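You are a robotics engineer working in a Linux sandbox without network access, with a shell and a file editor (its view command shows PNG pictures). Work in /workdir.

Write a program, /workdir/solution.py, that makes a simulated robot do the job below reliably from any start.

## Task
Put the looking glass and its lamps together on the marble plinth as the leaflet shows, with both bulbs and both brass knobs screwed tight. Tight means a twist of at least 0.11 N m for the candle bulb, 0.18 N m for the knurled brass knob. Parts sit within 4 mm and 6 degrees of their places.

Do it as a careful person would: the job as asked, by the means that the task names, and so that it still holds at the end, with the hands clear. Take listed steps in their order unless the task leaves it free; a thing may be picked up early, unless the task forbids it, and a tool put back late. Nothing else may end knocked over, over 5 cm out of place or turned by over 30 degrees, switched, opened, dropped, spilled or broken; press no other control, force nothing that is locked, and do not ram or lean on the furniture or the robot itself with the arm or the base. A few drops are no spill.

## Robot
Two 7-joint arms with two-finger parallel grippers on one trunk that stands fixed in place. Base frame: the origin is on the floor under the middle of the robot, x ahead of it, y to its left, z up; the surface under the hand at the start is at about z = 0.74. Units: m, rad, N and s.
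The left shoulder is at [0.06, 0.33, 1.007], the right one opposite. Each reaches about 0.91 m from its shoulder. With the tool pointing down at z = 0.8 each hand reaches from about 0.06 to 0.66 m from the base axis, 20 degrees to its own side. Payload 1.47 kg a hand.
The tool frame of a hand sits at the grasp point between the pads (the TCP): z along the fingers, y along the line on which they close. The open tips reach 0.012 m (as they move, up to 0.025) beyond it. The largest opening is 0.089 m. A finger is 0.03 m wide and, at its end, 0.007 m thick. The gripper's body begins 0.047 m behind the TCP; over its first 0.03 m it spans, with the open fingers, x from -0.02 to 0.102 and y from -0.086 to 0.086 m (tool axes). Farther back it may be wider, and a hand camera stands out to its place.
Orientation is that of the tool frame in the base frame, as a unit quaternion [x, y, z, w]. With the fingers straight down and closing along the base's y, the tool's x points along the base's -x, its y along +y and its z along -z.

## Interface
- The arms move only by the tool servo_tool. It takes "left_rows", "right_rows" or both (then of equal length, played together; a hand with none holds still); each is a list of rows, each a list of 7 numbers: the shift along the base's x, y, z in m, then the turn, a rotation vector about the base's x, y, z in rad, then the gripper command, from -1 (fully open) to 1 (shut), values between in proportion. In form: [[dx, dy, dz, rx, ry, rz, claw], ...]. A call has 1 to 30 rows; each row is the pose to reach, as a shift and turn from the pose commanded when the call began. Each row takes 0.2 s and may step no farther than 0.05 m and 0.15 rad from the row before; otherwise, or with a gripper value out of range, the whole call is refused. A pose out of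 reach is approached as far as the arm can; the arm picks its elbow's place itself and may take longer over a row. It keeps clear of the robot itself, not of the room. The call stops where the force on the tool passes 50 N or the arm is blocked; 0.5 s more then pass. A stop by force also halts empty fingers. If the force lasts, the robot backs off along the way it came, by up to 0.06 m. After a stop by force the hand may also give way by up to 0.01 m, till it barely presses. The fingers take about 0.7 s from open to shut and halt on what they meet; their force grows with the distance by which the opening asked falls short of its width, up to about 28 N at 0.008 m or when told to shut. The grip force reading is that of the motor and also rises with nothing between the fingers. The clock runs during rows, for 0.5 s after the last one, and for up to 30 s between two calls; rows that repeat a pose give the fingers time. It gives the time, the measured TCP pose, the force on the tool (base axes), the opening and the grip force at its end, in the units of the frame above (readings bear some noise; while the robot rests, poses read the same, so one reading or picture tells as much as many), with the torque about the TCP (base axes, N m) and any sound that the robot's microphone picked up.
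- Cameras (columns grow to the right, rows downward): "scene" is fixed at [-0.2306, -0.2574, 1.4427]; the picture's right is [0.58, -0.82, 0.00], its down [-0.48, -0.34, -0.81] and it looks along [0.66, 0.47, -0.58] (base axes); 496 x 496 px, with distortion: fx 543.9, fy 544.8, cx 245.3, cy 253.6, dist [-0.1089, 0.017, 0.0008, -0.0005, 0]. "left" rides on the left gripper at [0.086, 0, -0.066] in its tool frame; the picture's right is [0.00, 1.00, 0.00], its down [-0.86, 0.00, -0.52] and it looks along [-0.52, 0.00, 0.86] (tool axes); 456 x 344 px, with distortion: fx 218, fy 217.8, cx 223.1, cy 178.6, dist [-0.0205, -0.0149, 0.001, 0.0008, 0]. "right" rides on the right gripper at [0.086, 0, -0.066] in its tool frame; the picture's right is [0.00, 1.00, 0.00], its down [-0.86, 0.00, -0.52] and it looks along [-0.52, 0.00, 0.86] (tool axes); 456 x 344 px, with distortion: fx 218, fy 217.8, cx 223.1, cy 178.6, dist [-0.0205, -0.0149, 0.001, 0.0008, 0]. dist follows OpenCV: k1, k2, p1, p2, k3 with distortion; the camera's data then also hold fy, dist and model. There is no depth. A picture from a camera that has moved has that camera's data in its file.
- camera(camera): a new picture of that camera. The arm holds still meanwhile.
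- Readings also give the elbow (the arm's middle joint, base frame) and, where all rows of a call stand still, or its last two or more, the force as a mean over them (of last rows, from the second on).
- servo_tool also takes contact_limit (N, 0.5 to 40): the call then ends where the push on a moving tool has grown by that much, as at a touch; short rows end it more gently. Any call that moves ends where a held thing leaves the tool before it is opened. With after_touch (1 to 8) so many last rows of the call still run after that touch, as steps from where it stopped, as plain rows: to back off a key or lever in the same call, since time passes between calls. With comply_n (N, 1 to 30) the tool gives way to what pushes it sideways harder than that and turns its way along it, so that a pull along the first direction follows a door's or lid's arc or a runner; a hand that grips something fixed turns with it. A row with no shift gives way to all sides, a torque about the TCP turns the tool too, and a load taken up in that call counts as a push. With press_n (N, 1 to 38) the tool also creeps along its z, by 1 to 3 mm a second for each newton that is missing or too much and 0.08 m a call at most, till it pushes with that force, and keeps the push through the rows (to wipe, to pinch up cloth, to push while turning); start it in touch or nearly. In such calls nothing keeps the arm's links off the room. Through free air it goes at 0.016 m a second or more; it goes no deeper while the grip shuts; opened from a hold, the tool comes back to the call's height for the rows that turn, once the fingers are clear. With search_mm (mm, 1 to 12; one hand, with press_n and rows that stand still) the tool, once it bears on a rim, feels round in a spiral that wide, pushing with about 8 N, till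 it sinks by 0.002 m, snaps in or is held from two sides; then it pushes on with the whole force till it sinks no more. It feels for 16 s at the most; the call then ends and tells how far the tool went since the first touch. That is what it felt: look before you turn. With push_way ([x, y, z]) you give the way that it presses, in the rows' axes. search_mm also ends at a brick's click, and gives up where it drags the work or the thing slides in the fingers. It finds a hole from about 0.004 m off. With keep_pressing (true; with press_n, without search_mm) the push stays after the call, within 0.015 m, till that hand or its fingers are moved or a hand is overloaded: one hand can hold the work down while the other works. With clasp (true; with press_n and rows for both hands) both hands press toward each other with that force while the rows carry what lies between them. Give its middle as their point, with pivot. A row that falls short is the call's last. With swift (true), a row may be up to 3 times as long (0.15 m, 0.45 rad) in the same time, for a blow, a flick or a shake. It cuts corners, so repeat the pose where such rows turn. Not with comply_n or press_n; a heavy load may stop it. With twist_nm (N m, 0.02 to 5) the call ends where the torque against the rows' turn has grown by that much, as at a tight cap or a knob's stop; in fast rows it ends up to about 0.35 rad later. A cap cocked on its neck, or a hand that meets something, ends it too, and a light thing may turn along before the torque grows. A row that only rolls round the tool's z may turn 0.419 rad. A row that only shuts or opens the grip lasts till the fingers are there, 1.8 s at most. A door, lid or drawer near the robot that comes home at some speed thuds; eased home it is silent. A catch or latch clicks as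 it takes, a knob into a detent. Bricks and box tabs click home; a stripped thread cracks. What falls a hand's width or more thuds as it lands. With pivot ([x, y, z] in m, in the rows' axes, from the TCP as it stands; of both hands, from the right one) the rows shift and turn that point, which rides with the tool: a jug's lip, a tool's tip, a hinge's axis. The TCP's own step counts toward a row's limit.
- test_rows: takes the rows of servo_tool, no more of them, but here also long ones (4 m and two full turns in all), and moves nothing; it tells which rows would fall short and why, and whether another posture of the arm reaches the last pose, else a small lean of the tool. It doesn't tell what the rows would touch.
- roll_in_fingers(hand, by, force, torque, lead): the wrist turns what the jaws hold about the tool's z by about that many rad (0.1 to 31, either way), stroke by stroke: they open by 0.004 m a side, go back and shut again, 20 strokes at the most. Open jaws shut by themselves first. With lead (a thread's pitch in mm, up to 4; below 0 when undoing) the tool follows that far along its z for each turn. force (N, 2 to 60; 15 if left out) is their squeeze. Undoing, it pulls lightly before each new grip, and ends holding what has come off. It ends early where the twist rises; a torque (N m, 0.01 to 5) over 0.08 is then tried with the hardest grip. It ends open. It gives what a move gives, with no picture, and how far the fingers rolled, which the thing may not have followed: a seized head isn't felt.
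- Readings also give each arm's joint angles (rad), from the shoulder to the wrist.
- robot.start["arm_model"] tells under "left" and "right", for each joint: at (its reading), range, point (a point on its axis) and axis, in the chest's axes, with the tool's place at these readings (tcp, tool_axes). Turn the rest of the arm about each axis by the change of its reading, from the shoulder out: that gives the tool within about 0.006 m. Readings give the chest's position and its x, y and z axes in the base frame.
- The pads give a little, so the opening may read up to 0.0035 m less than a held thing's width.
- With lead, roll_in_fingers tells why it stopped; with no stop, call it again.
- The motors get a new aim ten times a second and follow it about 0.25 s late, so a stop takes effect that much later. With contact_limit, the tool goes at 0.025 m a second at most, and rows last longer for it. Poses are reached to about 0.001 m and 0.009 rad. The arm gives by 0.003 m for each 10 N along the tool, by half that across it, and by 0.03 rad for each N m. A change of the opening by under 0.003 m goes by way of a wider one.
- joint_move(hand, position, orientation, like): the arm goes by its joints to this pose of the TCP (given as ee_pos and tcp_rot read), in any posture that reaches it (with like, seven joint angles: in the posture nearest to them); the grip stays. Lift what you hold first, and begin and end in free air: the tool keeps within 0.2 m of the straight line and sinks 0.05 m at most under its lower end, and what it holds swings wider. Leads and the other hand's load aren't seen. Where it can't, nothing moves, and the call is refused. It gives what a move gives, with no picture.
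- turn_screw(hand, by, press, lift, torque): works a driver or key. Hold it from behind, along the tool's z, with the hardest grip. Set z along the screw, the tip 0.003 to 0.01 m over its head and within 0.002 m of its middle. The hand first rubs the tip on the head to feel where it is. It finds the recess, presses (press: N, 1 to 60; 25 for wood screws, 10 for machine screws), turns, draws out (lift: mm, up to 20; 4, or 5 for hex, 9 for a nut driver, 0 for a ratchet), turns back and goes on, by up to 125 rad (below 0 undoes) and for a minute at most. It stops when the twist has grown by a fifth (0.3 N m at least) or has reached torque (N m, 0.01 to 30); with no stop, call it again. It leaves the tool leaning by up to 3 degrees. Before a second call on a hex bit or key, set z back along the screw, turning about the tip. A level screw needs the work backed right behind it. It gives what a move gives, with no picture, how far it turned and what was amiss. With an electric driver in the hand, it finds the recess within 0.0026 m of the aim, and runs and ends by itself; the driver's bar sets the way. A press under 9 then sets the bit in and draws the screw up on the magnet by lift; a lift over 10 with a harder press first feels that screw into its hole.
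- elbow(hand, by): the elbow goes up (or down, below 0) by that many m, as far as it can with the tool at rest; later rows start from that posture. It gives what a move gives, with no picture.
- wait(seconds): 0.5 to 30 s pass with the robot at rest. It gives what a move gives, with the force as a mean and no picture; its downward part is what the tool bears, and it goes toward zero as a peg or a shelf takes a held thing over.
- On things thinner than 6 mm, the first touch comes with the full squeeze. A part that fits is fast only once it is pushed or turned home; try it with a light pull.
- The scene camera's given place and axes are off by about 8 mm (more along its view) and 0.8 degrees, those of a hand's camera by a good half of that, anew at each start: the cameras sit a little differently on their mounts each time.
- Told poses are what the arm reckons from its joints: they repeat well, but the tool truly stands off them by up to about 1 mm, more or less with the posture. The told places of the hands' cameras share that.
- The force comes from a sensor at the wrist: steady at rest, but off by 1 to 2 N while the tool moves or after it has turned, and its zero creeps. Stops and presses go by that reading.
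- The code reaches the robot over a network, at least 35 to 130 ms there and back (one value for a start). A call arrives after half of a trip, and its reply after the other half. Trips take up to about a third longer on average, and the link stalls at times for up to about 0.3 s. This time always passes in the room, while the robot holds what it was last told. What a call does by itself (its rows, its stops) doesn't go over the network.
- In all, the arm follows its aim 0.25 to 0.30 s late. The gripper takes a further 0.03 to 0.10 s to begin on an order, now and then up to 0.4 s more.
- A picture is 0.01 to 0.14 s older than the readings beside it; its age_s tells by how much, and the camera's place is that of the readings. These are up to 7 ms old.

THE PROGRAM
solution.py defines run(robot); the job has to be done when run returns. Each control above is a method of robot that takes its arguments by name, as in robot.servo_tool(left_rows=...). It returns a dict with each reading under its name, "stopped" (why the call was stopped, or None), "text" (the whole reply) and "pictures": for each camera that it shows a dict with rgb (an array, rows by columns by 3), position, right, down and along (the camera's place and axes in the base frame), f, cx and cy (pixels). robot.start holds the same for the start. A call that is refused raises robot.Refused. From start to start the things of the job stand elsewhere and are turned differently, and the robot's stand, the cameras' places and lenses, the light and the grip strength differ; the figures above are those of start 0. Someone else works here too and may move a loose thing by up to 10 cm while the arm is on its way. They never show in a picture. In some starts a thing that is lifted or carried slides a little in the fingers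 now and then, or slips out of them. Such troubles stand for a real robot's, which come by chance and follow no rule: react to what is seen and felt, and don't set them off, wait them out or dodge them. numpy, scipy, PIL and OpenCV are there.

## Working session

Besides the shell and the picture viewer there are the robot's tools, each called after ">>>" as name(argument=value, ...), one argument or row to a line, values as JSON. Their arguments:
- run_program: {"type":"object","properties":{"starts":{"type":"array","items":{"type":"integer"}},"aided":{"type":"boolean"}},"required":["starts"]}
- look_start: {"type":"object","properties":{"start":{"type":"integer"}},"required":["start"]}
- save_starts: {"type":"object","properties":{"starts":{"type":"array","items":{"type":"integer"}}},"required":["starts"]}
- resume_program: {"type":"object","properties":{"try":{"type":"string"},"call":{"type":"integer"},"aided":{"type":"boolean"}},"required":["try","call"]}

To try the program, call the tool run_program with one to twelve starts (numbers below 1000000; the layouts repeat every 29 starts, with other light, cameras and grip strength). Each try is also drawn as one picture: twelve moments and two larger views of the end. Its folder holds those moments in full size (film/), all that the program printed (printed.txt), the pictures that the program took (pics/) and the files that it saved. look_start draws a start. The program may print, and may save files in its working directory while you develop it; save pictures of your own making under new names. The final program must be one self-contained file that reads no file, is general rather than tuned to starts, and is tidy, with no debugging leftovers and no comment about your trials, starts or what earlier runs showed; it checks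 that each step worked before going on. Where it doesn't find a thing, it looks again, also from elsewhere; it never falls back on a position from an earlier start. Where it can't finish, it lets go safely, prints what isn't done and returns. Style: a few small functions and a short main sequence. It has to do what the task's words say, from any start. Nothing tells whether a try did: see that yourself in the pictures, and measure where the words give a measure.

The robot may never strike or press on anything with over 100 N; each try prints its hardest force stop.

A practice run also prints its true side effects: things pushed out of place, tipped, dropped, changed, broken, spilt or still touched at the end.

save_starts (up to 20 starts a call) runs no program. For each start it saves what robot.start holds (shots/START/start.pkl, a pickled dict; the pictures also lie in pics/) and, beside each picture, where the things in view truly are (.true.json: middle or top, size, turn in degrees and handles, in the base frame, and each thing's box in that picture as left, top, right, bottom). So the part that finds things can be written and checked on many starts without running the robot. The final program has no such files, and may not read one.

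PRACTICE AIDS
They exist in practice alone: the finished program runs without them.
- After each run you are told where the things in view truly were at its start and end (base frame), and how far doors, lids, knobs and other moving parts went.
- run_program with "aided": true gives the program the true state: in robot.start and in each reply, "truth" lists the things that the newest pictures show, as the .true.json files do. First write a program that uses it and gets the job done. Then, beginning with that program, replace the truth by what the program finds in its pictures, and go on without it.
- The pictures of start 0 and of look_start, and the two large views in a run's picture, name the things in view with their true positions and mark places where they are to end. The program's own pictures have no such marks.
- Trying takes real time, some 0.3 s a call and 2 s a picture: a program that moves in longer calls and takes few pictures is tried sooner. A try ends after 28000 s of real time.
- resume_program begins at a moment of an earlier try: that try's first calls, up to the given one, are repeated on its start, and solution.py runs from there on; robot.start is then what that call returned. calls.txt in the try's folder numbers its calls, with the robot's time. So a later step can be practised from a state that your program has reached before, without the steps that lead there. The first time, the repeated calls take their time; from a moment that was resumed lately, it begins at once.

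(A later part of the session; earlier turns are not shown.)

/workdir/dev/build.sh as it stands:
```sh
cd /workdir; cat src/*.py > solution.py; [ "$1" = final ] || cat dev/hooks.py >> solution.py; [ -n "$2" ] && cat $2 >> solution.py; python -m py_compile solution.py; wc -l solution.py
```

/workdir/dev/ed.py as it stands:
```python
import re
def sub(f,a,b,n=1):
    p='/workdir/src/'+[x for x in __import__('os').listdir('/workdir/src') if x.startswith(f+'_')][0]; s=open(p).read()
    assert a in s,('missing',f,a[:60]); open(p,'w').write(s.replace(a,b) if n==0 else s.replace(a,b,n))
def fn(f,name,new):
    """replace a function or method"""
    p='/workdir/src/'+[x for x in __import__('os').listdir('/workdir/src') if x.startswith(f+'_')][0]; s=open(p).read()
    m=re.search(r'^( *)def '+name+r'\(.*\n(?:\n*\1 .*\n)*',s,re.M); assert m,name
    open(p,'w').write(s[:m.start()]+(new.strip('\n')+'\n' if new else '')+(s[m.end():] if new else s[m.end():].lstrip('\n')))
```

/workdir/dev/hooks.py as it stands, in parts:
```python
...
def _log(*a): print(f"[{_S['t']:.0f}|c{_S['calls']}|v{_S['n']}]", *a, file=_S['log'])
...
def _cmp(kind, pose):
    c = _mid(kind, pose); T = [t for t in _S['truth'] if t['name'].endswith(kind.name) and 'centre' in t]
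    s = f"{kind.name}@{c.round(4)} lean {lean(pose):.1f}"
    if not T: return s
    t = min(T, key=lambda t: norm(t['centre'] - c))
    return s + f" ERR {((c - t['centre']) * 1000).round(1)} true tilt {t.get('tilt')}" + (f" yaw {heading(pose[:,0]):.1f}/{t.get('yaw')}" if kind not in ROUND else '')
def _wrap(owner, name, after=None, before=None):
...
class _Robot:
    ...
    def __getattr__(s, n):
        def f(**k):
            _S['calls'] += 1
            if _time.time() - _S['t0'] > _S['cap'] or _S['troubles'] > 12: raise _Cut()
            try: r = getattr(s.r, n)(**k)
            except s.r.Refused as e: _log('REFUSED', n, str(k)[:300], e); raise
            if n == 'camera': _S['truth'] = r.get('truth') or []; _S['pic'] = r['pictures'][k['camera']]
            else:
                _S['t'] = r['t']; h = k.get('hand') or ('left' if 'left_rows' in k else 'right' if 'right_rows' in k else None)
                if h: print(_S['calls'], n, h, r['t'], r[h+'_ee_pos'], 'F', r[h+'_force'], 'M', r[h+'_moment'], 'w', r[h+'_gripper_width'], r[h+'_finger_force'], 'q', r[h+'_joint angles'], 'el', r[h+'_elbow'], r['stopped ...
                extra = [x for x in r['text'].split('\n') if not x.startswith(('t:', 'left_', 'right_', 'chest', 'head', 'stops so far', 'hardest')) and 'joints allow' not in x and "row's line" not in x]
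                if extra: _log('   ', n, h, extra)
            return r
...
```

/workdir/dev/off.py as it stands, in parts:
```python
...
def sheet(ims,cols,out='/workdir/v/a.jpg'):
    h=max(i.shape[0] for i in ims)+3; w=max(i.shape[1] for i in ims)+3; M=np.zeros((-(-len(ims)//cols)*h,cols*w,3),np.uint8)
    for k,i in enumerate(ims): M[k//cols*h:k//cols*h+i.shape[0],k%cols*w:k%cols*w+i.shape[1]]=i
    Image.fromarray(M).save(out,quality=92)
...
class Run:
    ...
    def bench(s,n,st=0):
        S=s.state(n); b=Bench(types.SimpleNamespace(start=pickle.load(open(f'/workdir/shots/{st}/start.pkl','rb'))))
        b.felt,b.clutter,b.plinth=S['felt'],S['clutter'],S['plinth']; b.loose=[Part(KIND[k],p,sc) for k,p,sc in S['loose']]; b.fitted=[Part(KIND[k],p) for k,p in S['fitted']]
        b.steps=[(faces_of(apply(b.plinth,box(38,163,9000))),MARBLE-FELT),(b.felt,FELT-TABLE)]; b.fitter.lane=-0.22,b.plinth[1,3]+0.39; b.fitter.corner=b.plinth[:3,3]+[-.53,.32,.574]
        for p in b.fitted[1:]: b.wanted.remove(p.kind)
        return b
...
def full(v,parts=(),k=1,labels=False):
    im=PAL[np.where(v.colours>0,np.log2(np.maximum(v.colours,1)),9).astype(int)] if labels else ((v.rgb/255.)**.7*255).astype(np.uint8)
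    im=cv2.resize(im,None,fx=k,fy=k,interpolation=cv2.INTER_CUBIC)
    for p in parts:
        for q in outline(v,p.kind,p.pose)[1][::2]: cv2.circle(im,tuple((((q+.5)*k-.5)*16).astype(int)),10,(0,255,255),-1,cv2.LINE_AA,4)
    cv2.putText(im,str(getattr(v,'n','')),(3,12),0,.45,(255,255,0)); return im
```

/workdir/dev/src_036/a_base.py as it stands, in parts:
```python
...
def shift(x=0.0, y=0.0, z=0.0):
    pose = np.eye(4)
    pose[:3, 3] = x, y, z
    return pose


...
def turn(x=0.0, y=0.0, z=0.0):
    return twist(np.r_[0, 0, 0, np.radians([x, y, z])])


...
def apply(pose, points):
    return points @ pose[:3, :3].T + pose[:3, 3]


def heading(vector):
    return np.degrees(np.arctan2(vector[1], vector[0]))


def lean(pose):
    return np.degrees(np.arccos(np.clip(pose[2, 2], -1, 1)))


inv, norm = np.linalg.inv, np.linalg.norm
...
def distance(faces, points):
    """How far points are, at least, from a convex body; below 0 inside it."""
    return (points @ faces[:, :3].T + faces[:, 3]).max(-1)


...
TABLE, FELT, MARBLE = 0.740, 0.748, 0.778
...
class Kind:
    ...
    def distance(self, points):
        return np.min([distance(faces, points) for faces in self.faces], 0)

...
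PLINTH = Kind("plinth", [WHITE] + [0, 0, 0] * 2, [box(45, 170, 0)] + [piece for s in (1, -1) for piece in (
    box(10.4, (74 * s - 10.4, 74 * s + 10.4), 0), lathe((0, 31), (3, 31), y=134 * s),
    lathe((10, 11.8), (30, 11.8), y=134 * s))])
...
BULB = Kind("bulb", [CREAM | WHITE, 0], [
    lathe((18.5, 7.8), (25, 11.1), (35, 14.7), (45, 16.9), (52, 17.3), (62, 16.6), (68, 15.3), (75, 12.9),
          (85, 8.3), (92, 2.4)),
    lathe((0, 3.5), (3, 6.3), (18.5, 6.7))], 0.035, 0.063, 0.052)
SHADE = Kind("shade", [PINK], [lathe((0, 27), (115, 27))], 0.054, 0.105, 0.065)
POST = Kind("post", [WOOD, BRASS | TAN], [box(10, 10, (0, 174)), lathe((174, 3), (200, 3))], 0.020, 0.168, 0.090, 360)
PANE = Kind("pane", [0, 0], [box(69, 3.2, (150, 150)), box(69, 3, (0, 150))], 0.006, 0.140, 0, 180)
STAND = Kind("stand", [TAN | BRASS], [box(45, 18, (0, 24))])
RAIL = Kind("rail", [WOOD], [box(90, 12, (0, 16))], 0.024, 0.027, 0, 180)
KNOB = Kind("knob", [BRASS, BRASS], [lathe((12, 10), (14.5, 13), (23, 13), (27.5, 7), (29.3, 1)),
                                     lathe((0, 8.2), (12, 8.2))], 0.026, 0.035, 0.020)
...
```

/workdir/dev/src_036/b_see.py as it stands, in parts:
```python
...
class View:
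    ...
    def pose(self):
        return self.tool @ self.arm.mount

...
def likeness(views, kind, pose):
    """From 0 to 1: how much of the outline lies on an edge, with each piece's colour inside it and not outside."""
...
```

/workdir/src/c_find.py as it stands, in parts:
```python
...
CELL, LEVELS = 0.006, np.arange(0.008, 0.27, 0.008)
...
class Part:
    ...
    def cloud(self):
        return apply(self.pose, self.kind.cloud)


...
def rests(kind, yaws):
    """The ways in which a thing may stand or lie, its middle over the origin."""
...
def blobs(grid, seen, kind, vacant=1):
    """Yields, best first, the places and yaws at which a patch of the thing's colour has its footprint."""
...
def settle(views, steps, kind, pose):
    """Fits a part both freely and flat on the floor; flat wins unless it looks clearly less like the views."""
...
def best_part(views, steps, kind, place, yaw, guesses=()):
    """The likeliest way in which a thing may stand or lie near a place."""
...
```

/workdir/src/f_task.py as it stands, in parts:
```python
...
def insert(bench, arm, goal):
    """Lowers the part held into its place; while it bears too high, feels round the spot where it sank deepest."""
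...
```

>>> run_program(
  starts=[9,14,12,17],
  aided=true,
)

```text
start 9: the program ran to its end; ended at 204 s after 114 calls; force stops 0; side effects: none; picture: runs/037_start9/film.png
truly, at the start (base frame, m): frosted lamp shade middle [0.434, -0.26, 0.766], turned 171.0 degrees; grooved post middle [0.375, 0.568, 0.758], turned -90.0 degrees; frosted lamp shade middle [0.25, 0.105, 0.805], turned -156.0 degrees; grooved post middle [0.375, 0.498, 0.758], turned -90.0 degrees; two-sided mirror pane middle [0.535, 0.503, 0.823], turned -90.0 degrees; top rail middle [0.276, 0.285, 0.756], turned -99.0 degrees; candle bulb middle [0.386, -0.086, 0.794], turned 28.0 degrees; knurled brass knob middle [0.371, 0.172, 0.762], turned 76.0 degrees; candle bulb middle [0.535, -0.189, 0.786], turned -136.0 degrees; knurled brass knob middle [0.555, 0.028, 0.762], turned 130.0 degrees; marble plinth middle [0.465, 0.218, 0.778], turned -90.0 degrees; green felt board middle [0.405, 0.218, 0.756], turned -90.0 degrees; looking glass leaflet middle [0.695, 0.159, 0.873], turned -91.0 degrees
truly, at the end (base frame, m): frosted lamp shade middle [0.434, -0.26, 0.766], turned 171.0 degrees; grooved post middle [0.375, 0.568, 0.758], turned -90.0 degrees; frosted lamp shade middle [0.25, 0.105, 0.805], turned -156.0 degrees; grooved post middle [0.375, 0.498, 0.758], turned -90.0 degrees; two-sided mirror pane middle [0.535, 0.503, 0.823], turned -90.0 degrees; top rail middle [0.276, 0.285, 0.756], turned -99.0 degrees; candle bulb middle [0.386, -0.086, 0.794], turned 28.0 degrees; knurled brass knob middle [0.371, 0.172, 0.762], turned 76.0 degrees; candle bulb middle [0.535, -0.189, 0.786], turned -136.0 degrees; knurled brass knob middle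 [0.555, 0.028, 0.762], turned 130.0 degrees; pink t-shirt middle [0.684, -0.306, 0.781], its own corners (two of the hem, then the upper outer ends) [[0.765, -0.309, 0.745], [0.679, -0.329, 0.746], [0.663, -0.224, 0.755], [0.742, -0.365, 0.75]], the middle of its top edge [0.589, -0.252, 0.745], 16% lying open; small washing tub middle [0.69, -0.302, 0.785], turned 90.0 degrees; looking glass leaflet middle [0.695, 0.159, 0.873], turned -91.0 degrees; marble plinth middle [0.465, 0.218, 0.778], turned -90.0 degrees

start 14: the program ran to its end; ended at 586 s after 288 calls; force stops 0; side effects: none; picture: runs/037_start14/film.png
truly, at the start (base frame, m): frosted lamp shade middle [0.475, -0.275, 0.797], turned 176.0 degrees; grooved post middle [0.475, 0.518, 0.758], turned -90.0 degrees; frosted lamp shade middle [0.368, -0.093, 0.805], turned 174.0 degrees; grooved post middle [0.475, 0.448, 0.758], turned -90.0 degrees; two-sided mirror pane middle [0.635, 0.453, 0.823], turned -90.0 degrees; top rail middle [0.43, 0.294, 0.756], turned -109.0 degrees; candle bulb middle [0.467, 0.011, 0.794], turned 85.0 degrees; knurled brass knob middle [0.359, -0.269, 0.754], turned -34.0 degrees; candle bulb middle [0.337, -0.012, 0.786], turned -84.0 degrees; knurled brass knob middle [0.392, -0.004, 0.762], turned -112.0 degrees; green felt board middle [0.505, 0.168, 0.756], turned -90.0 degrees; marble plinth middle [0.565, 0.168, 0.778], turned -90.0 degrees
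truly, at the end (base frame, m): frosted lamp shade middle [0.475, -0.275, 0.797], turned 176.0 degrees; grooved post middle [0.475, 0.518, 0.758], turned -90.0 degrees; frosted lamp shade middle [0.368, -0.093, 0.805], turned 174.0 degrees; grooved post middle [0.462, 0.41, 0.848], turned -30.0 degrees; two-sided mirror pane middle [0.635, 0.453, 0.823], turned -90.0 degrees; top rail middle [0.54, -0.121, 0.756], turned -90.0 degrees; candle bulb middle [0.467, 0.011, 0.794], turned 85.0 degrees; candle bulb middle [0.337, -0.012, 0.786], turned -84.0 degrees; knurled brass knob middle [0.392, -0.004, 0.762], turned -112.0 degrees; pink t-shirt middle [0.784, -0.356, 0.781], its own corners (two of the hem, then the upper outer ends) [[0.865, -0.359, 0.745], [0.779, -0.379, 0.746], [0.764, -0.274, 0.755], [0.842, -0.415, 0.75]], the middle of its top edge [0.689, -0.302, 0.745], 16% lying open; small washing tub middle [0.79, -0.352, 0.785], turned 90.0 degrees; marble plinth middle [0.565, 0.168, 0.778], turned -90.0 degrees
truly, parts that move: pedal bin lid turns from 0 (shut) to 94 (open) degrees: -0 at the start, -0 to -0 on the way, -0 at the end

start 12: the program ran to its end; ended at 613 s after 314 calls; force stops 0; side effects: none; picture: runs/037_start12/film.png
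truly, at the start (base frame, m): frosted lamp shade middle [0.601, -0.109, 0.805], turned -176.0 degrees; grooved post middle [0.425, 0.468, 0.758], turned -90.0 degrees; frosted lamp shade middle [0.516, -0.195, 0.805], turned -72.0 degrees; grooved post middle [0.425, 0.398, 0.758], turned -90.0 degrees; two-sided mirror pane middle [0.585, 0.403, 0.823], turned -90.0 degrees; top rail middle [0.34, 0.152, 0.756], turned -8.0 degrees; candle bulb middle [0.371, -0.249, 0.794], turned -142.0 degrees; knurled brass knob middle [0.321, -0.005, 0.762], turned -43.0 degrees; candle bulb middle [0.445, -0.119, 0.794], turned 35.0 degrees; knurled brass knob middle [0.431, -0.328, 0.754], turned 62.0 degrees; marble plinth middle [0.515, 0.118, 0.778], turned -90.0 degrees; green felt board middle [0.455, 0.118, 0.756], turned -90.0 degrees; looking glass leaflet middle [0.766, 0.072, 0.873], turned -87.0 degrees
truly, at the end (base frame, m): frosted lamp shade middle [0.601, -0.109, 0.805], turned -176.0 degrees; grooved post middle [0.425, 0.468, 0.758], turned -90.0 degrees; frosted lamp shade middle [0.516, -0.195, 0.805], turned -72.0 degrees; grooved post middle [0.41, 0.36, 0.848], turned -15.0 degrees; two-sided mirror pane middle [0.585, 0.403, 0.823], turned -90.0 degrees; top rail middle [0.381, 0.091, 0.756], turned -90.0 degrees; candle bulb middle [0.371, -0.249, 0.794], turned -142.0 degrees; knurled brass knob middle [0.321, -0.005, 0.762], turned -43.0 degrees; candle bulb middle [0.445, -0.119, 0.794], turned 35.0 degrees; knurled brass knob middle [0.431, -0.328, 0.754], turned 62.0 degrees; pink t-shirt middle [0.734, -0.406, 0.781], its own corners (two of the hem, then the upper outer ends) [[0.815, -0.409, 0.745], [0.729, -0.429, 0.746], [0.714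, -0.324, 0.755], [0.792, -0.465, 0.75]], the middle of its top edge [0.639, -0.352, 0.745], 16% lying open; small washing tub middle [0.74, -0.402, 0.785], turned 90.0 degrees
truly, parts that move: pedal bin lid turns from 0 (shut) to 94 (open) degrees: -0 at the start, -0 to -0 on the way, -0 at the end

start 17: the program ran to its end; ended at 581 s after 291 calls; force stops 0; side effects: none; picture: runs/037_start17/film.png
truly, at the start (base frame, m): frosted lamp shade middle [0.456, 0.263, 0.805], turned 35.0 degrees; grooved post middle [0.475, 0.568, 0.758], turned -90.0 degrees; frosted lamp shade middle [0.641, -0.153, 0.805], turned -16.0 degrees; grooved post middle [0.475, 0.498, 0.758], turned -90.0 degrees; two-sided mirror pane middle [0.635, 0.503, 0.823], turned -90.0 degrees; top rail middle [0.416, 0.07, 0.756], turned -37.0 degrees; candle bulb middle [0.674, -0.04, 0.786], turned 40.0 degrees; knurled brass knob middle [0.367, 0.356, 0.762], turned 52.0 degrees; candle bulb middle [0.522, -0.202, 0.786], turned 113.0 degrees; knurled brass knob middle [0.35, -0.12, 0.762], turned -62.0 degrees; marble plinth middle [0.565, 0.218, 0.778], turned -90.0 degrees; green felt board middle [0.505, 0.218, 0.756], turned -90.0 degrees; looking glass leaflet middle [0.803, 0.255, 0.873], turned -96.0 degrees; pink t-shirt middle [0.784, -0.306, 0.781], its own corners (two of the hem, then the upper outer ends) [[0.865, -0.31, 0.745], [0.779, -0.329, 0.746], [0.763, -0.224, 0.755], [0.842, -0.365, 0.75]], the middle of its top edge [0.689, -0.253, 0.745], 16% lying open
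truly, at the end (base frame, m): frosted lamp shade middle [0.456, 0.263, 0.805], turned 35.0 degrees; grooved post middle [0.475, 0.568, 0.758], turned -90.0 degrees; frosted lamp shade middle [0.641, -0.153, 0.805], turned -16.0 degrees; grooved post middle [0.461, 0.461, 0.848], turned -120.0 degrees; two-sided mirror pane middle [0.635, 0.503, 0.823], turned -90.0 degrees; top rail middle [0.54, -0.07, 0.756], turned -135.0 degrees; candle bulb middle [0.674, -0.04, 0.786], turned 40.0 degrees; knurled brass knob middle [0.367, 0.356, 0.762], turned 52.0 degrees; candle bulb middle [0.522, -0.202, 0.786], turned 113.0 degrees; knurled brass knob middle [0.35, -0.12, 0.762], turned -62.0 degrees; pink t-shirt middle [0.784, -0.306, 0.781], its own corners (two of the hem, then the upper outer ends) [[0.865, -0.31, 0.745], [0.779, -0.329, 0.746], [0.763, -0.224, 0.755], [0.842, -0.365, 0.75]], the middle of its top edge [0.689, -0.253, 0.745], 16% lying open; looking glass leaflet middle [0.803, 0.255, 0.873], turned -96.0 degrees; small washing tub middle [0.79, -0.302, 0.785], turned 90.0 degrees; marble plinth middle [0.565, 0.218, 0.778], turned -90.0 degrees; green felt board middle [0.505, 0.218, 0.756], turned -90.0 degrees
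truly, parts that move: pedal bin lid turns from 0 (shut) to 94 (open) degrees: -0 at the start, -0 to -0 on the way, -0 at the end
```

```bash
cd /workdir && tail -12 runs/037_start9/log.txt | cut -c1-150; for s in 14 12 17; do echo == $s; sed -n '/ON EDGE/,$p' runs/037_start$s/log.txt | grep -v "found.*\(bulb\|knob\|shade\|pane\)\|^Trying" | cut -c1-150; done
```

```text
[167|c98|v28] calib left [0.4656 0.2177 0.778 ] 0.03 like 0.81
[187|c112|v32]   found 0.86 rail@[0.2765 0.2847 0.756 ] lean 0.0 ERR [ 0.5 -0.3  0. ] true tilt 0 yaw 80.7/-99.0
[187|c112|v32] TROUBLE there is no way to take the rail
[187|c112|v32] TROUBLE there is no way to take the rail
[187|c112|v32] Error Traceback (most recent call last):
  File "solution.py", line 1393, in assemble
    arm, way = min(ways, key=lambda w: w[1].cost)
               ~~~^^^^^^^^^^^^^^^^^^^^^^^^^^^^^^^
ValueError: min() iterable argument is empty

Not done: min() iterable argument is empty; a bulb is not fitted; a bulb is not fitted; a shade is not fitted; a shade is not fitted; a post is not fi
[203|c114|v32] END real 246 cpu 42
== 14
[281|c147|v32] ON EDGE
[302|c162|v36]   found 0.76 rail@[0.4292 0.2943 0.76  ] lean 90.0 ERR [-0.8  0.3  0. ] true tilt 90 yaw 71.6/-109.0
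[302|c162|v36] == MOVE rail None real 372 cpu 60
[331|c176|v40]   found 0.78 rail@[0.4293 0.2943 0.76  ] lean 90.0 ERR [-0.7  0.3  0. ] true tilt 90 yaw 71.5/-109.0
[331|c176|v40] TROUBLE there is no way to take the rail
[331|c176|v40]   DRAW OUT rail@[0.4293 0.2943 0.76  ] lean 90.0 ERR [-0.7  0.3  0. ] true tilt 90 yaw 71.5/-109.0
[388|c198|v44]   found 0.70 rail@[0.4149 0.299  0.756 ] lean 0.0 ERR [-1.1 -0.   0. ] true tilt 0 yaw 70.7/-109.0
[388|c198|v44]   plan left pick [0.415 0.299] yaw 71 tilt 0 c 0.2 -> [ 0.54  -0.12   0.748] lean 0  
[418|c209|v46]   approach  rail@[0.4151 0.2982 0.756 ] lean 0.0 ERR [-0.9 -0.8  0. ] true tilt 0 yaw 70.6/-109.0 like [0.88, 0.83]
[433|c216|v46]   lower -> -0.9 [0.7, 0.1, -0.6]
[437|c219|v46] FLAT
[462|c234|v50]   found 0.67 rail@[ 0.5401 -0.1203  0.756 ] lean 0.0 ERR [0.1 0.7 0. ] true tilt 0 yaw 90.0/-90.0
[462|c234|v50] == MOVE post None real 572 cpu 107
[503|c250|v54]   found 0.62 post@[0.4738 0.5185 0.758 ] lean 90.0 ERR [-1.2  0.5  0. ] true tilt 90 yaw -99.8/-90.0
[503|c250|v54]   found 0.57 post@[0.4737 0.4484 0.758 ] lean 90.0 ERR [-1.3  0.4  0. ] true tilt 90 yaw -97.0/-90.0
[503|c250|v54]   plan left pick [0.44  0.448] yaw 0 tilt 30 c 0.6 -> [0.46  0.41  0.748] lean 0  
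[532|c261|v56]   approach  post@[0.4737 0.4485 0.758 ] lean 90.0 ERR [-1.3  0.5  0. ] true tilt 90 yaw -86.0/-90.0 like [0.8, 0.55]
[548|c268|v56]   lower -> -0.5 [-0.3, 0.1, 0.1]
[571|c286|v60]   found 0.69 post@[0.4739 0.5183 0.758 ] lean 90.0 ERR [-1.1  0.3  0. ] true tilt 90 yaw -85.8/-90.0
[571|c286|v60]   found 0.59 post@[0.4609 0.4103 0.848 ] lean 0.0 ERR [-1.1  0.3  0. ] true tilt 0 yaw 59.5/-30.0
The looking glass is put together.
[586|c288|v60] END real 700 cpu 131
== 12
[284|c155|v32] ON EDGE
[315|c174|v36]   found 0.58 rail@[0.3583 0.1502 0.76  ] lean 90.0 ERR [0.3 0.2 0. ] true tilt 90 yaw 172.7/-7.0
[315|c174|v36] == MOVE rail None real 377 cpu 55
[351|c193|v40]   found 0.52 rail@[0.3584 0.1503 0.76  ] lean 90.0 ERR [0.4 0.3 0. ] true tilt 90 yaw 172.5/-7.0
[351|c193|v40] TROUBLE there is no way to take the rail
[351|c193|v40]   DRAW OUT rail@[0.3584 0.1503 0.76  ] lean 90.0 ERR [0.4 0.3 0. ] true tilt 90 yaw 172.5/-7.0
[418|c221|v44]   found 0.58 rail@[0.3602 0.1689 0.756 ] lean 0.0 ERR [ 0.2 -0.1  0. ] true tilt 0 yaw 173.2/-7.0
[418|c221|v44]   plan right pick [0.36  0.169] yaw 173 tilt 0 c 0.1 -> [0.38  0.09  0.748] lean 0  
[448|c232|v46]   approach  rail@[0.3602 0.1689 0.756 ] lean 0.0 ERR [ 0.2 -0.1  0. ] true tilt 0 yaw 173.2/-7.0 like [0.77, 0.83]
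[462|c239|v46]   lower -> 3.5 [-0.1, -0.3, 0.4]
[465|c242|v46] FLAT
[490|c258|v50]   found 0.73 rail@[0.3811 0.0912 0.756 ] lean 0.0 ERR [0.1 0.2 0. ] true tilt 0 yaw 90.1/-90.0
[490|c258|v50] == MOVE post None real 579 cpu 93
[523|c273|v54]   found 0.69 post@[0.4251 0.4686 0.758 ] lean 90.0 ERR [0.1 0.6 0. ] true tilt 90 yaw -92.9/-90.0
[523|c273|v54]   found 0.54 post@[0.4251 0.3984 0.758 ] lean 90.0 ERR [0.1 0.4 0. ] true tilt 90 yaw -91.5/-90.0
[523|c273|v54]   plan left pick [0.391 0.398] yaw 0 tilt 30 c 0.6 -> [0.41  0.36  0.748] lean 0  
[551|c284|v56]   approach  post@[0.425  0.3982 0.758 ] lean 90.0 ERR [0.  0.2 0. ] true tilt 90 yaw -89.7/-90.0 like [0.83, 0.46]
[568|c291|v56]   lower -> 0.2 [0.0, 0.0, 0.2]
[595|c311|v60]   found 0.70 post@[0.4251 0.4684 0.758 ] lean 90.0 ERR [0.1 0.4 0. ] true tilt 90 yaw -90.2/-90.0
[595|c311|v60]   found 0.35 post@[0.41   0.3608 0.848 ] lean 0.0 ERR [-0.   0.8  0. ] true tilt 0 yaw 62.4/-15.0
The looking glass is put together.
[613|c314|v60] END real 714 cpu 120
== 17
[279|c149|v32] ON EDGE
[302|c165|v36]   found 0.73 rail@[0.4166 0.0688 0.76  ] lean 90.0 ERR [-0.4 -0.2  0. ] true tilt 90 yaw 143.1/-37.0
[302|c165|v36] == MOVE rail None real 370 cpu 64
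[332|c179|v40]   found 0.72 rail@[0.4167 0.0691 0.76  ] lean 90.0 ERR [-0.3  0.1  0. ] true tilt 90 yaw 143.1/-37.0
[332|c179|v40] TROUBLE there is no way to take the rail
[332|c179|v40]   DRAW OUT rail@[0.4167 0.0691 0.76  ] lean 90.0 ERR [-0.3  0.1  0. ] true tilt 90 yaw 143.1/-37.0
[390|c201|v44]   found 0.76 rail@[0.4291 0.0857 0.756 ] lean 0.0 ERR [ 0.1 -0.3  0. ] true tilt 0 yaw 143.2/-37.0
[390|c201|v44]   plan right pick [0.405 0.104] yaw 143 tilt 0 c 0.2 -> [ 0.54  -0.07   0.748] lean 0  
[425|c213|v46]   approach  rail@[0.4293 0.0857 0.756 ] lean 0.0 ERR [ 0.3 -0.3  0. ] true tilt 0 yaw 143.1/-37.0 like [0.84, 0.69]
[439|c220|v46]   lower -> 0.4 [-0.2, 0.0, 0.0]
[443|c223|v46] FLAT
[466|c238|v50]   found 0.61 rail@[ 0.5402 -0.0702  0.756 ] lean 0.0 ERR [ 0.2 -0.2  0. ] true tilt 0 yaw 45.2/-135.0
[466|c238|v50] == MOVE post None real 571 cpu 112
[499|c252|v54]   found 0.64 post@[0.4751 0.5684 0.758 ] lean 90.0 ERR [0.1 0.4 0. ] true tilt 90 yaw -90.0/-90.0
[499|c252|v54]   found 0.58 post@[0.475  0.4981 0.758 ] lean 90.0 ERR [-0.   0.1  0. ] true tilt 90 yaw -85.8/-90.0
[499|c252|v54]   plan left pick [0.441 0.498] yaw -0 tilt 30 c 0.6 -> [0.46  0.46  0.748] lean 0  
[527|c263|v56]   approach  post@[0.4749 0.498  0.758 ] lean 90.0 ERR [-0.1 -0.   0. ] true tilt 90 yaw -90.4/-90.0 like [0.71, 0.49]
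[542|c270|v56]   lower -> -0.3 [0.0, 0.0, 0.4]
[566|c289|v60]   found 0.69 post@[0.4753 0.5681 0.758 ] lean 90.0 ERR [0.3 0.1 0. ] true tilt 90 yaw -90.3/-90.0
[566|c289|v60]   found 0.61 post@[0.4609 0.4607 0.848 ] lean 0.0 ERR [-0.1 -0.3  0. ] true tilt 0 yaw 59.1/-120.0
The looking glass is put together.
[581|c291|v60] END real 695 cpu 137
```

```bash
cd /workdir && cat > dev/t1.py <<'E'
import sys; sys.path.insert(0,'dev')
from off import *
R=Run(37,12); b=R.bench(60,12); V=R[56:60]
p=[p for p in b.loose if p.kind is POST and lean(p.pose)<5][0]
T=shift(*p.pose[:3,3])@turn(z=75)
print(likeness(V,POST,p.pose),likeness(V,POST,T),[round(likeness([v],POST,T),2) for v in V])
s=settle(V,b.steps,POST,T); print(s.score,heading(s.pose[:,0]))
sheet([full(v,[p]) for v in V]+[full(v,labels=True) for v in V],4)
E
python3 dev/t1.py; grep -h "found.*post.*0.848" runs/031_start*/log.txt | awk '{print $3}' | sort | tr '\n' ' '
```

```text
0.3509988770997085 0.21537545046277212 [np.float64(0.16), np.float64(0.19), np.float64(0.27), np.float64(0.19)]
0.345483912058769 62.347014791957264
0.38 0.43 0.45 0.47 0.48 0.48 0.48 0.49 0.49 0.50 0.51 0.51 0.52 0.52 0.54 0.54 0.54 0.54 0.55 0.56 0.58 0.63 0.64 0.66 0.70 
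```

View /workdir/v/a.jpg

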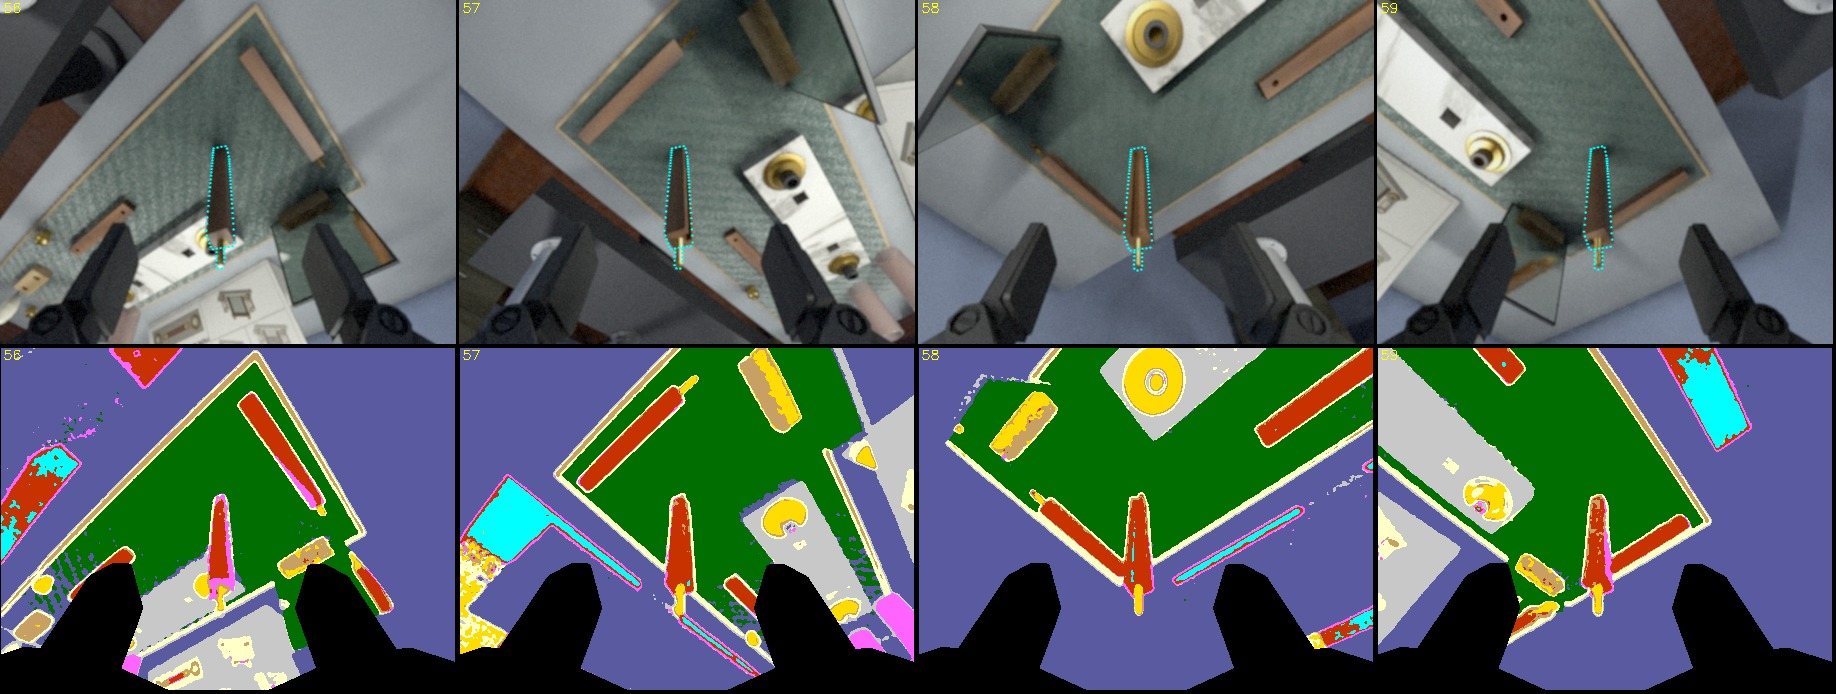

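```bash
cd /workdir && python3 - <<'E'
import glob,re,collections,numpy as np
D=collections.defaultdict(list); G=collections.defaultdict(list); A=collections.defaultdict(list)
for f in glob.glob('runs/0[23][0-9]_start*/log.txt'):
    if int(f[5:8])<25: continue
    moved=False
    for l in open(f):
        if '== MOVE' in l: moved=True
        m=re.search(r'found ([\d.]+) (\w+)@\[.*?\] lean ([\d.]+)(?: ERR \[(.*?)\])?',l)
        if m and m[4]:
            e=np.linalg.norm([float(x) for x in m[4].split()]); k=(m[2],'up' if float(m[3])<20 else 'ly','scan' if moved else 'surv')
            (D if e<8 else G)[k].append(float(m[1]))
        m=re.search(r'approach +(\w+)@.*lean ([\d.]+).*like \[(.*?)\]',l)
        if m: A[m[1],'up' if float(m[2])<20 else 'ly'].append(min(float(x) for x in m[3].split(',')))
for k in sorted(D): v=sorted(D[k]); print(k,len(v),v[:5],'med',v[len(v)//2],'ghost',sorted(G[k]))
for k in sorted(A): v=sorted(A[k]); print('appr',k,len(v),v[:5],'med',v[len(v)//2])
E
```

```text
('bulb', 'ly', 'scan') 33 [0.57, 0.57, 0.57, 0.58, 0.58] med 0.75 ghost [0.45]
('bulb', 'ly', 'surv') 15 [0.51, 0.51, 0.55, 0.56, 0.58] med 0.71 ghost [0.46, 0.7, 0.7, 0.73]
('bulb', 'up', 'scan') 160 [0.51, 0.54, 0.56, 0.61, 0.61] med 0.76 ghost []
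('bulb', 'up', 'surv') 122 [0.53, 0.55, 0.58, 0.59, 0.6] med 0.75 ghost [0.43]
('knob', 'ly', 'scan') 72 [0.41, 0.43, 0.45, 0.5, 0.53] med 0.63 ghost [0.49]
('knob', 'ly', 'surv') 11 [0.45, 0.56, 0.56, 0.57, 0.6] med 0.61 ghost [0.74]
('knob', 'up', 'scan') 331 [0.36, 0.37, 0.39, 0.4, 0.4] med 0.61 ghost []
('knob', 'up', 'surv') 124 [0.37, 0.45, 0.45, 0.5, 0.51] med 0.61 ghost [0.56]
('pane', 'up', 'scan') 64 [0.42, 0.46, 0.46, 0.52, 0.53] med 0.58 ghost [0.42]
('pane', 'up', 'surv') 68 [0.4, 0.47, 0.48, 0.49, 0.5] med 0.6 ghost [0.32]
('post', 'ly', 'scan') 225 [0.33, 0.5, 0.5, 0.51, 0.52] med 0.64 ghost []
('post', 'ly', 'surv') 143 [0.39, 0.52, 0.52, 0.55, 0.56] med 0.71 ghost []
('post', 'up', 'scan') 105 [0.35, 0.38, 0.41, 0.42, 0.43] med 0.55 ghost []
('rail', 'ly', 'scan') 3 [0.52, 0.72, 0.78] med 0.72 ghost []
('rail', 'ly', 'surv') 3 [0.58, 0.73, 0.76] med 0.73 ghost []
('rail', 'up', 'scan') 133 [0.47, 0.55, 0.55, 0.56, 0.57] med 0.71 ghost []
('rail', 'up', 'surv') 75 [0.6, 0.6, 0.62, 0.62, 0.62] med 0.73 ghost []
('shade', 'ly', 'scan') 46 [0.64, 0.7, 0.71, 0.71, 0.73] med 0.77 ghost []
('shade', 'ly', 'surv') 27 [0.58, 0.68, 0.69, 0.7, 0.7] med 0.75 ghost []
('shade', 'up', 'scan') 184 [0.45, 0.46, 0.47, 0.51, 0.51] med 0.64 ghost []
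('shade', 'up', 'surv') 117 [0.47, 0.48, 0.51, 0.54, 0.54] med 0.68 ghost []
appr ('bulb', 'ly') 31 [0.47, 0.54, 0.59, 0.6, 0.63] med 0.73
appr ('bulb', 'up') 144 [0.35, 0.43, 0.47, 0.47, 0.48] med 0.72
appr ('knob', 'ly') 41 [0.4, 0.49, 0.49, 0.5, 0.5] med 0.64
appr ('knob', 'up') 134 [0.47, 0.52, 0.57, 0.59, 0.59] med 0.68
appr ('pane', 'up') 48 [0.24, 0.25, 0.38, 0.45, 0.46] med 0.59
appr ('post', 'ly') 107 [0.24, 0.27, 0.3, 0.32, 0.33] med 0.52
appr ('post', 'up') 99 [0.22, 0.28, 0.28, 0.28, 0.29] med 0.67
appr ('rail', 'up') 66 [0.55, 0.57, 0.61, 0.67, 0.67] med 0.83
appr ('shade', 'ly') 20 [0.54, 0.67, 0.76, 0.76, 0.76] med 0.79
appr ('shade', 'up') 132 [0.25, 0.27, 0.33, 0.33, 0.33] med 0.65
```

```bash
cd /workdir && cat > dev/t2.py <<'E'
import sys; sys.path.insert(0,'dev')
from off import *
import collections
rng=np.random.default_rng(0); G=collections.defaultdict(list); t0=time.time()
for st in (148,141,170,158,154,159,162,146,147,149,153,157):
    R=Run(31,st); L=R.L
    idx=[i for i in range(28,len(L)-4) if all('close_views' in L[i+k]['tag'] for k in range(4)) and 'approach' in L[i+4]['tag']]
    for i in rng.choice(idx,4,replace=False):
        V=R[i:i+4]; b=R.bench(i+4); c=np.mean([v.tool[:2,3] for v in V],0); tree=KDTree(np.vstack([p.cloud for p in b.parts])[:,:2])
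        for kind in (BULB,SHADE,POST,RAIL,KNOB):
            for rest in rests(kind,[rng.uniform(0,360)])[:2]:
                for _ in range(30):
                    P=shift(*(c+rng.uniform(-.1,.1,2)),FELT)@rest; cl=apply(P,kind.cloud)
                    if tree.query(cl[:,:2])[0].min()>.015 and distance(b.felt,cl).max()<0:
                        G[kind.name,lean(rest)>10].append(round(float(settle(V,b.steps,kind,P).score),2)); break
for k,v in sorted(G.items()): print(k,len(v),sorted(v)[-6:])
E
timeout 570 python3 dev/t2.py
```

```text
('bulb', np.False_) 47 [0.07, 0.07, 0.07, 0.07, 0.07, 0.07]
('bulb', np.True_) 45 [0.07, 0.07, 0.07, 0.07, 0.07, 0.08]
('knob', np.False_) 47 [0.05, 0.06, 0.07, 0.07, 0.07, 0.1]
('knob', np.True_) 46 [0.05, 0.05, 0.05, 0.06, 0.07, 0.08]
('post', np.False_) 47 [0.04, 0.04, 0.04, 0.05, 0.06, 0.07]
('post', np.True_) 24 [0.0, 0.01, 0.03, 0.03, 0.04, 0.04]
('rail', np.False_) 22 [0.04, 0.04, 0.05, 0.05, 0.05, 0.06]
('rail', np.True_) 30 [0.05, 0.05, 0.05, 0.05, 0.05, 0.05]
('shade', np.False_) 47 [0.05, 0.05, 0.06, 0.06, 0.06, 0.07]
('shade', np.True_) 34 [0.05, 0.05, 0.06, 0.06, 0.06, 0.06]
```

```bash
cd /workdir && python3 - <<'E'
import sys; sys.path.insert(0,'dev')
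from ed import *
fn('c','find_parts','''
def find_parts(views, steps, grid, seen, kinds, expected, known):
    """The parts of these kinds that the views show on a grid, likeliest first and each clear of all others."""
    taken = np.vstack([p.cloud[p.cloud[:, 2] > MARBLE + 0.002] if p.kind is PLINTH else p.cloud for p in known])
    vacant = KDTree(taken[:, :2]).query(grid[:, :, :1, :2], distance_upper_bound=CELL)[0] > CELL
    old, new, found = [settle(views, steps, part.kind, part.pose) for part in expected], [], []
    for kind in kinds:
        seeds = itertools.islice(blobs(grid, seen, STAND if kind is PANE else kind, vacant), 8)
        new += [best_part(views, steps, kind, *seed) for seed in seeds]
    likely = [part for part in old if part.score > 0.2] + [part for part in new if part.score > 0.3]
    for part in sorted(likely, key=lambda p: -p.score * (2 if p.kind is POST else 1)):
        middle = apply(part.pose, part.kind.middle)
        if all(p.kind.distance(apply(inv(p.pose), middle)) > 0.006 for p in known + found):
            found.append(part)
    return found
''')
E
cat > dev/x.py <<'E'
_wrap(_G, 'draw_out', before=lambda b, p: _log('  DRAW OUT', _cmp(p.kind, p.pose)))
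E
sed -i "s/str(k)\[:300\]/str(k)[:600]/" dev/hooks.py
sh dev/build.sh dev dev/x.py; rm -rf dev/src_038; cp -r src dev/src_038; cat dev/summ.sh
```

```text
1384 solution.py
cd /workdir/runs; for d in $1_start*; do echo "${d#*start}: $(grep -E "TROUBLE|HEMMED|leant|CUT|Error" $d/log.txt | sed -E 's/^\[[0-9]+\|(c[0-9]+)\|(v[0-9]+)\] +/\1\2 /; s/TROUBLE //' | cut -c1-95 | uniq -f1 -c | sed -E 's/^ +//' | head -${2:-6} | tr '\n' ';') $(grep -c 'put together' $d/log.txt)"; done
```

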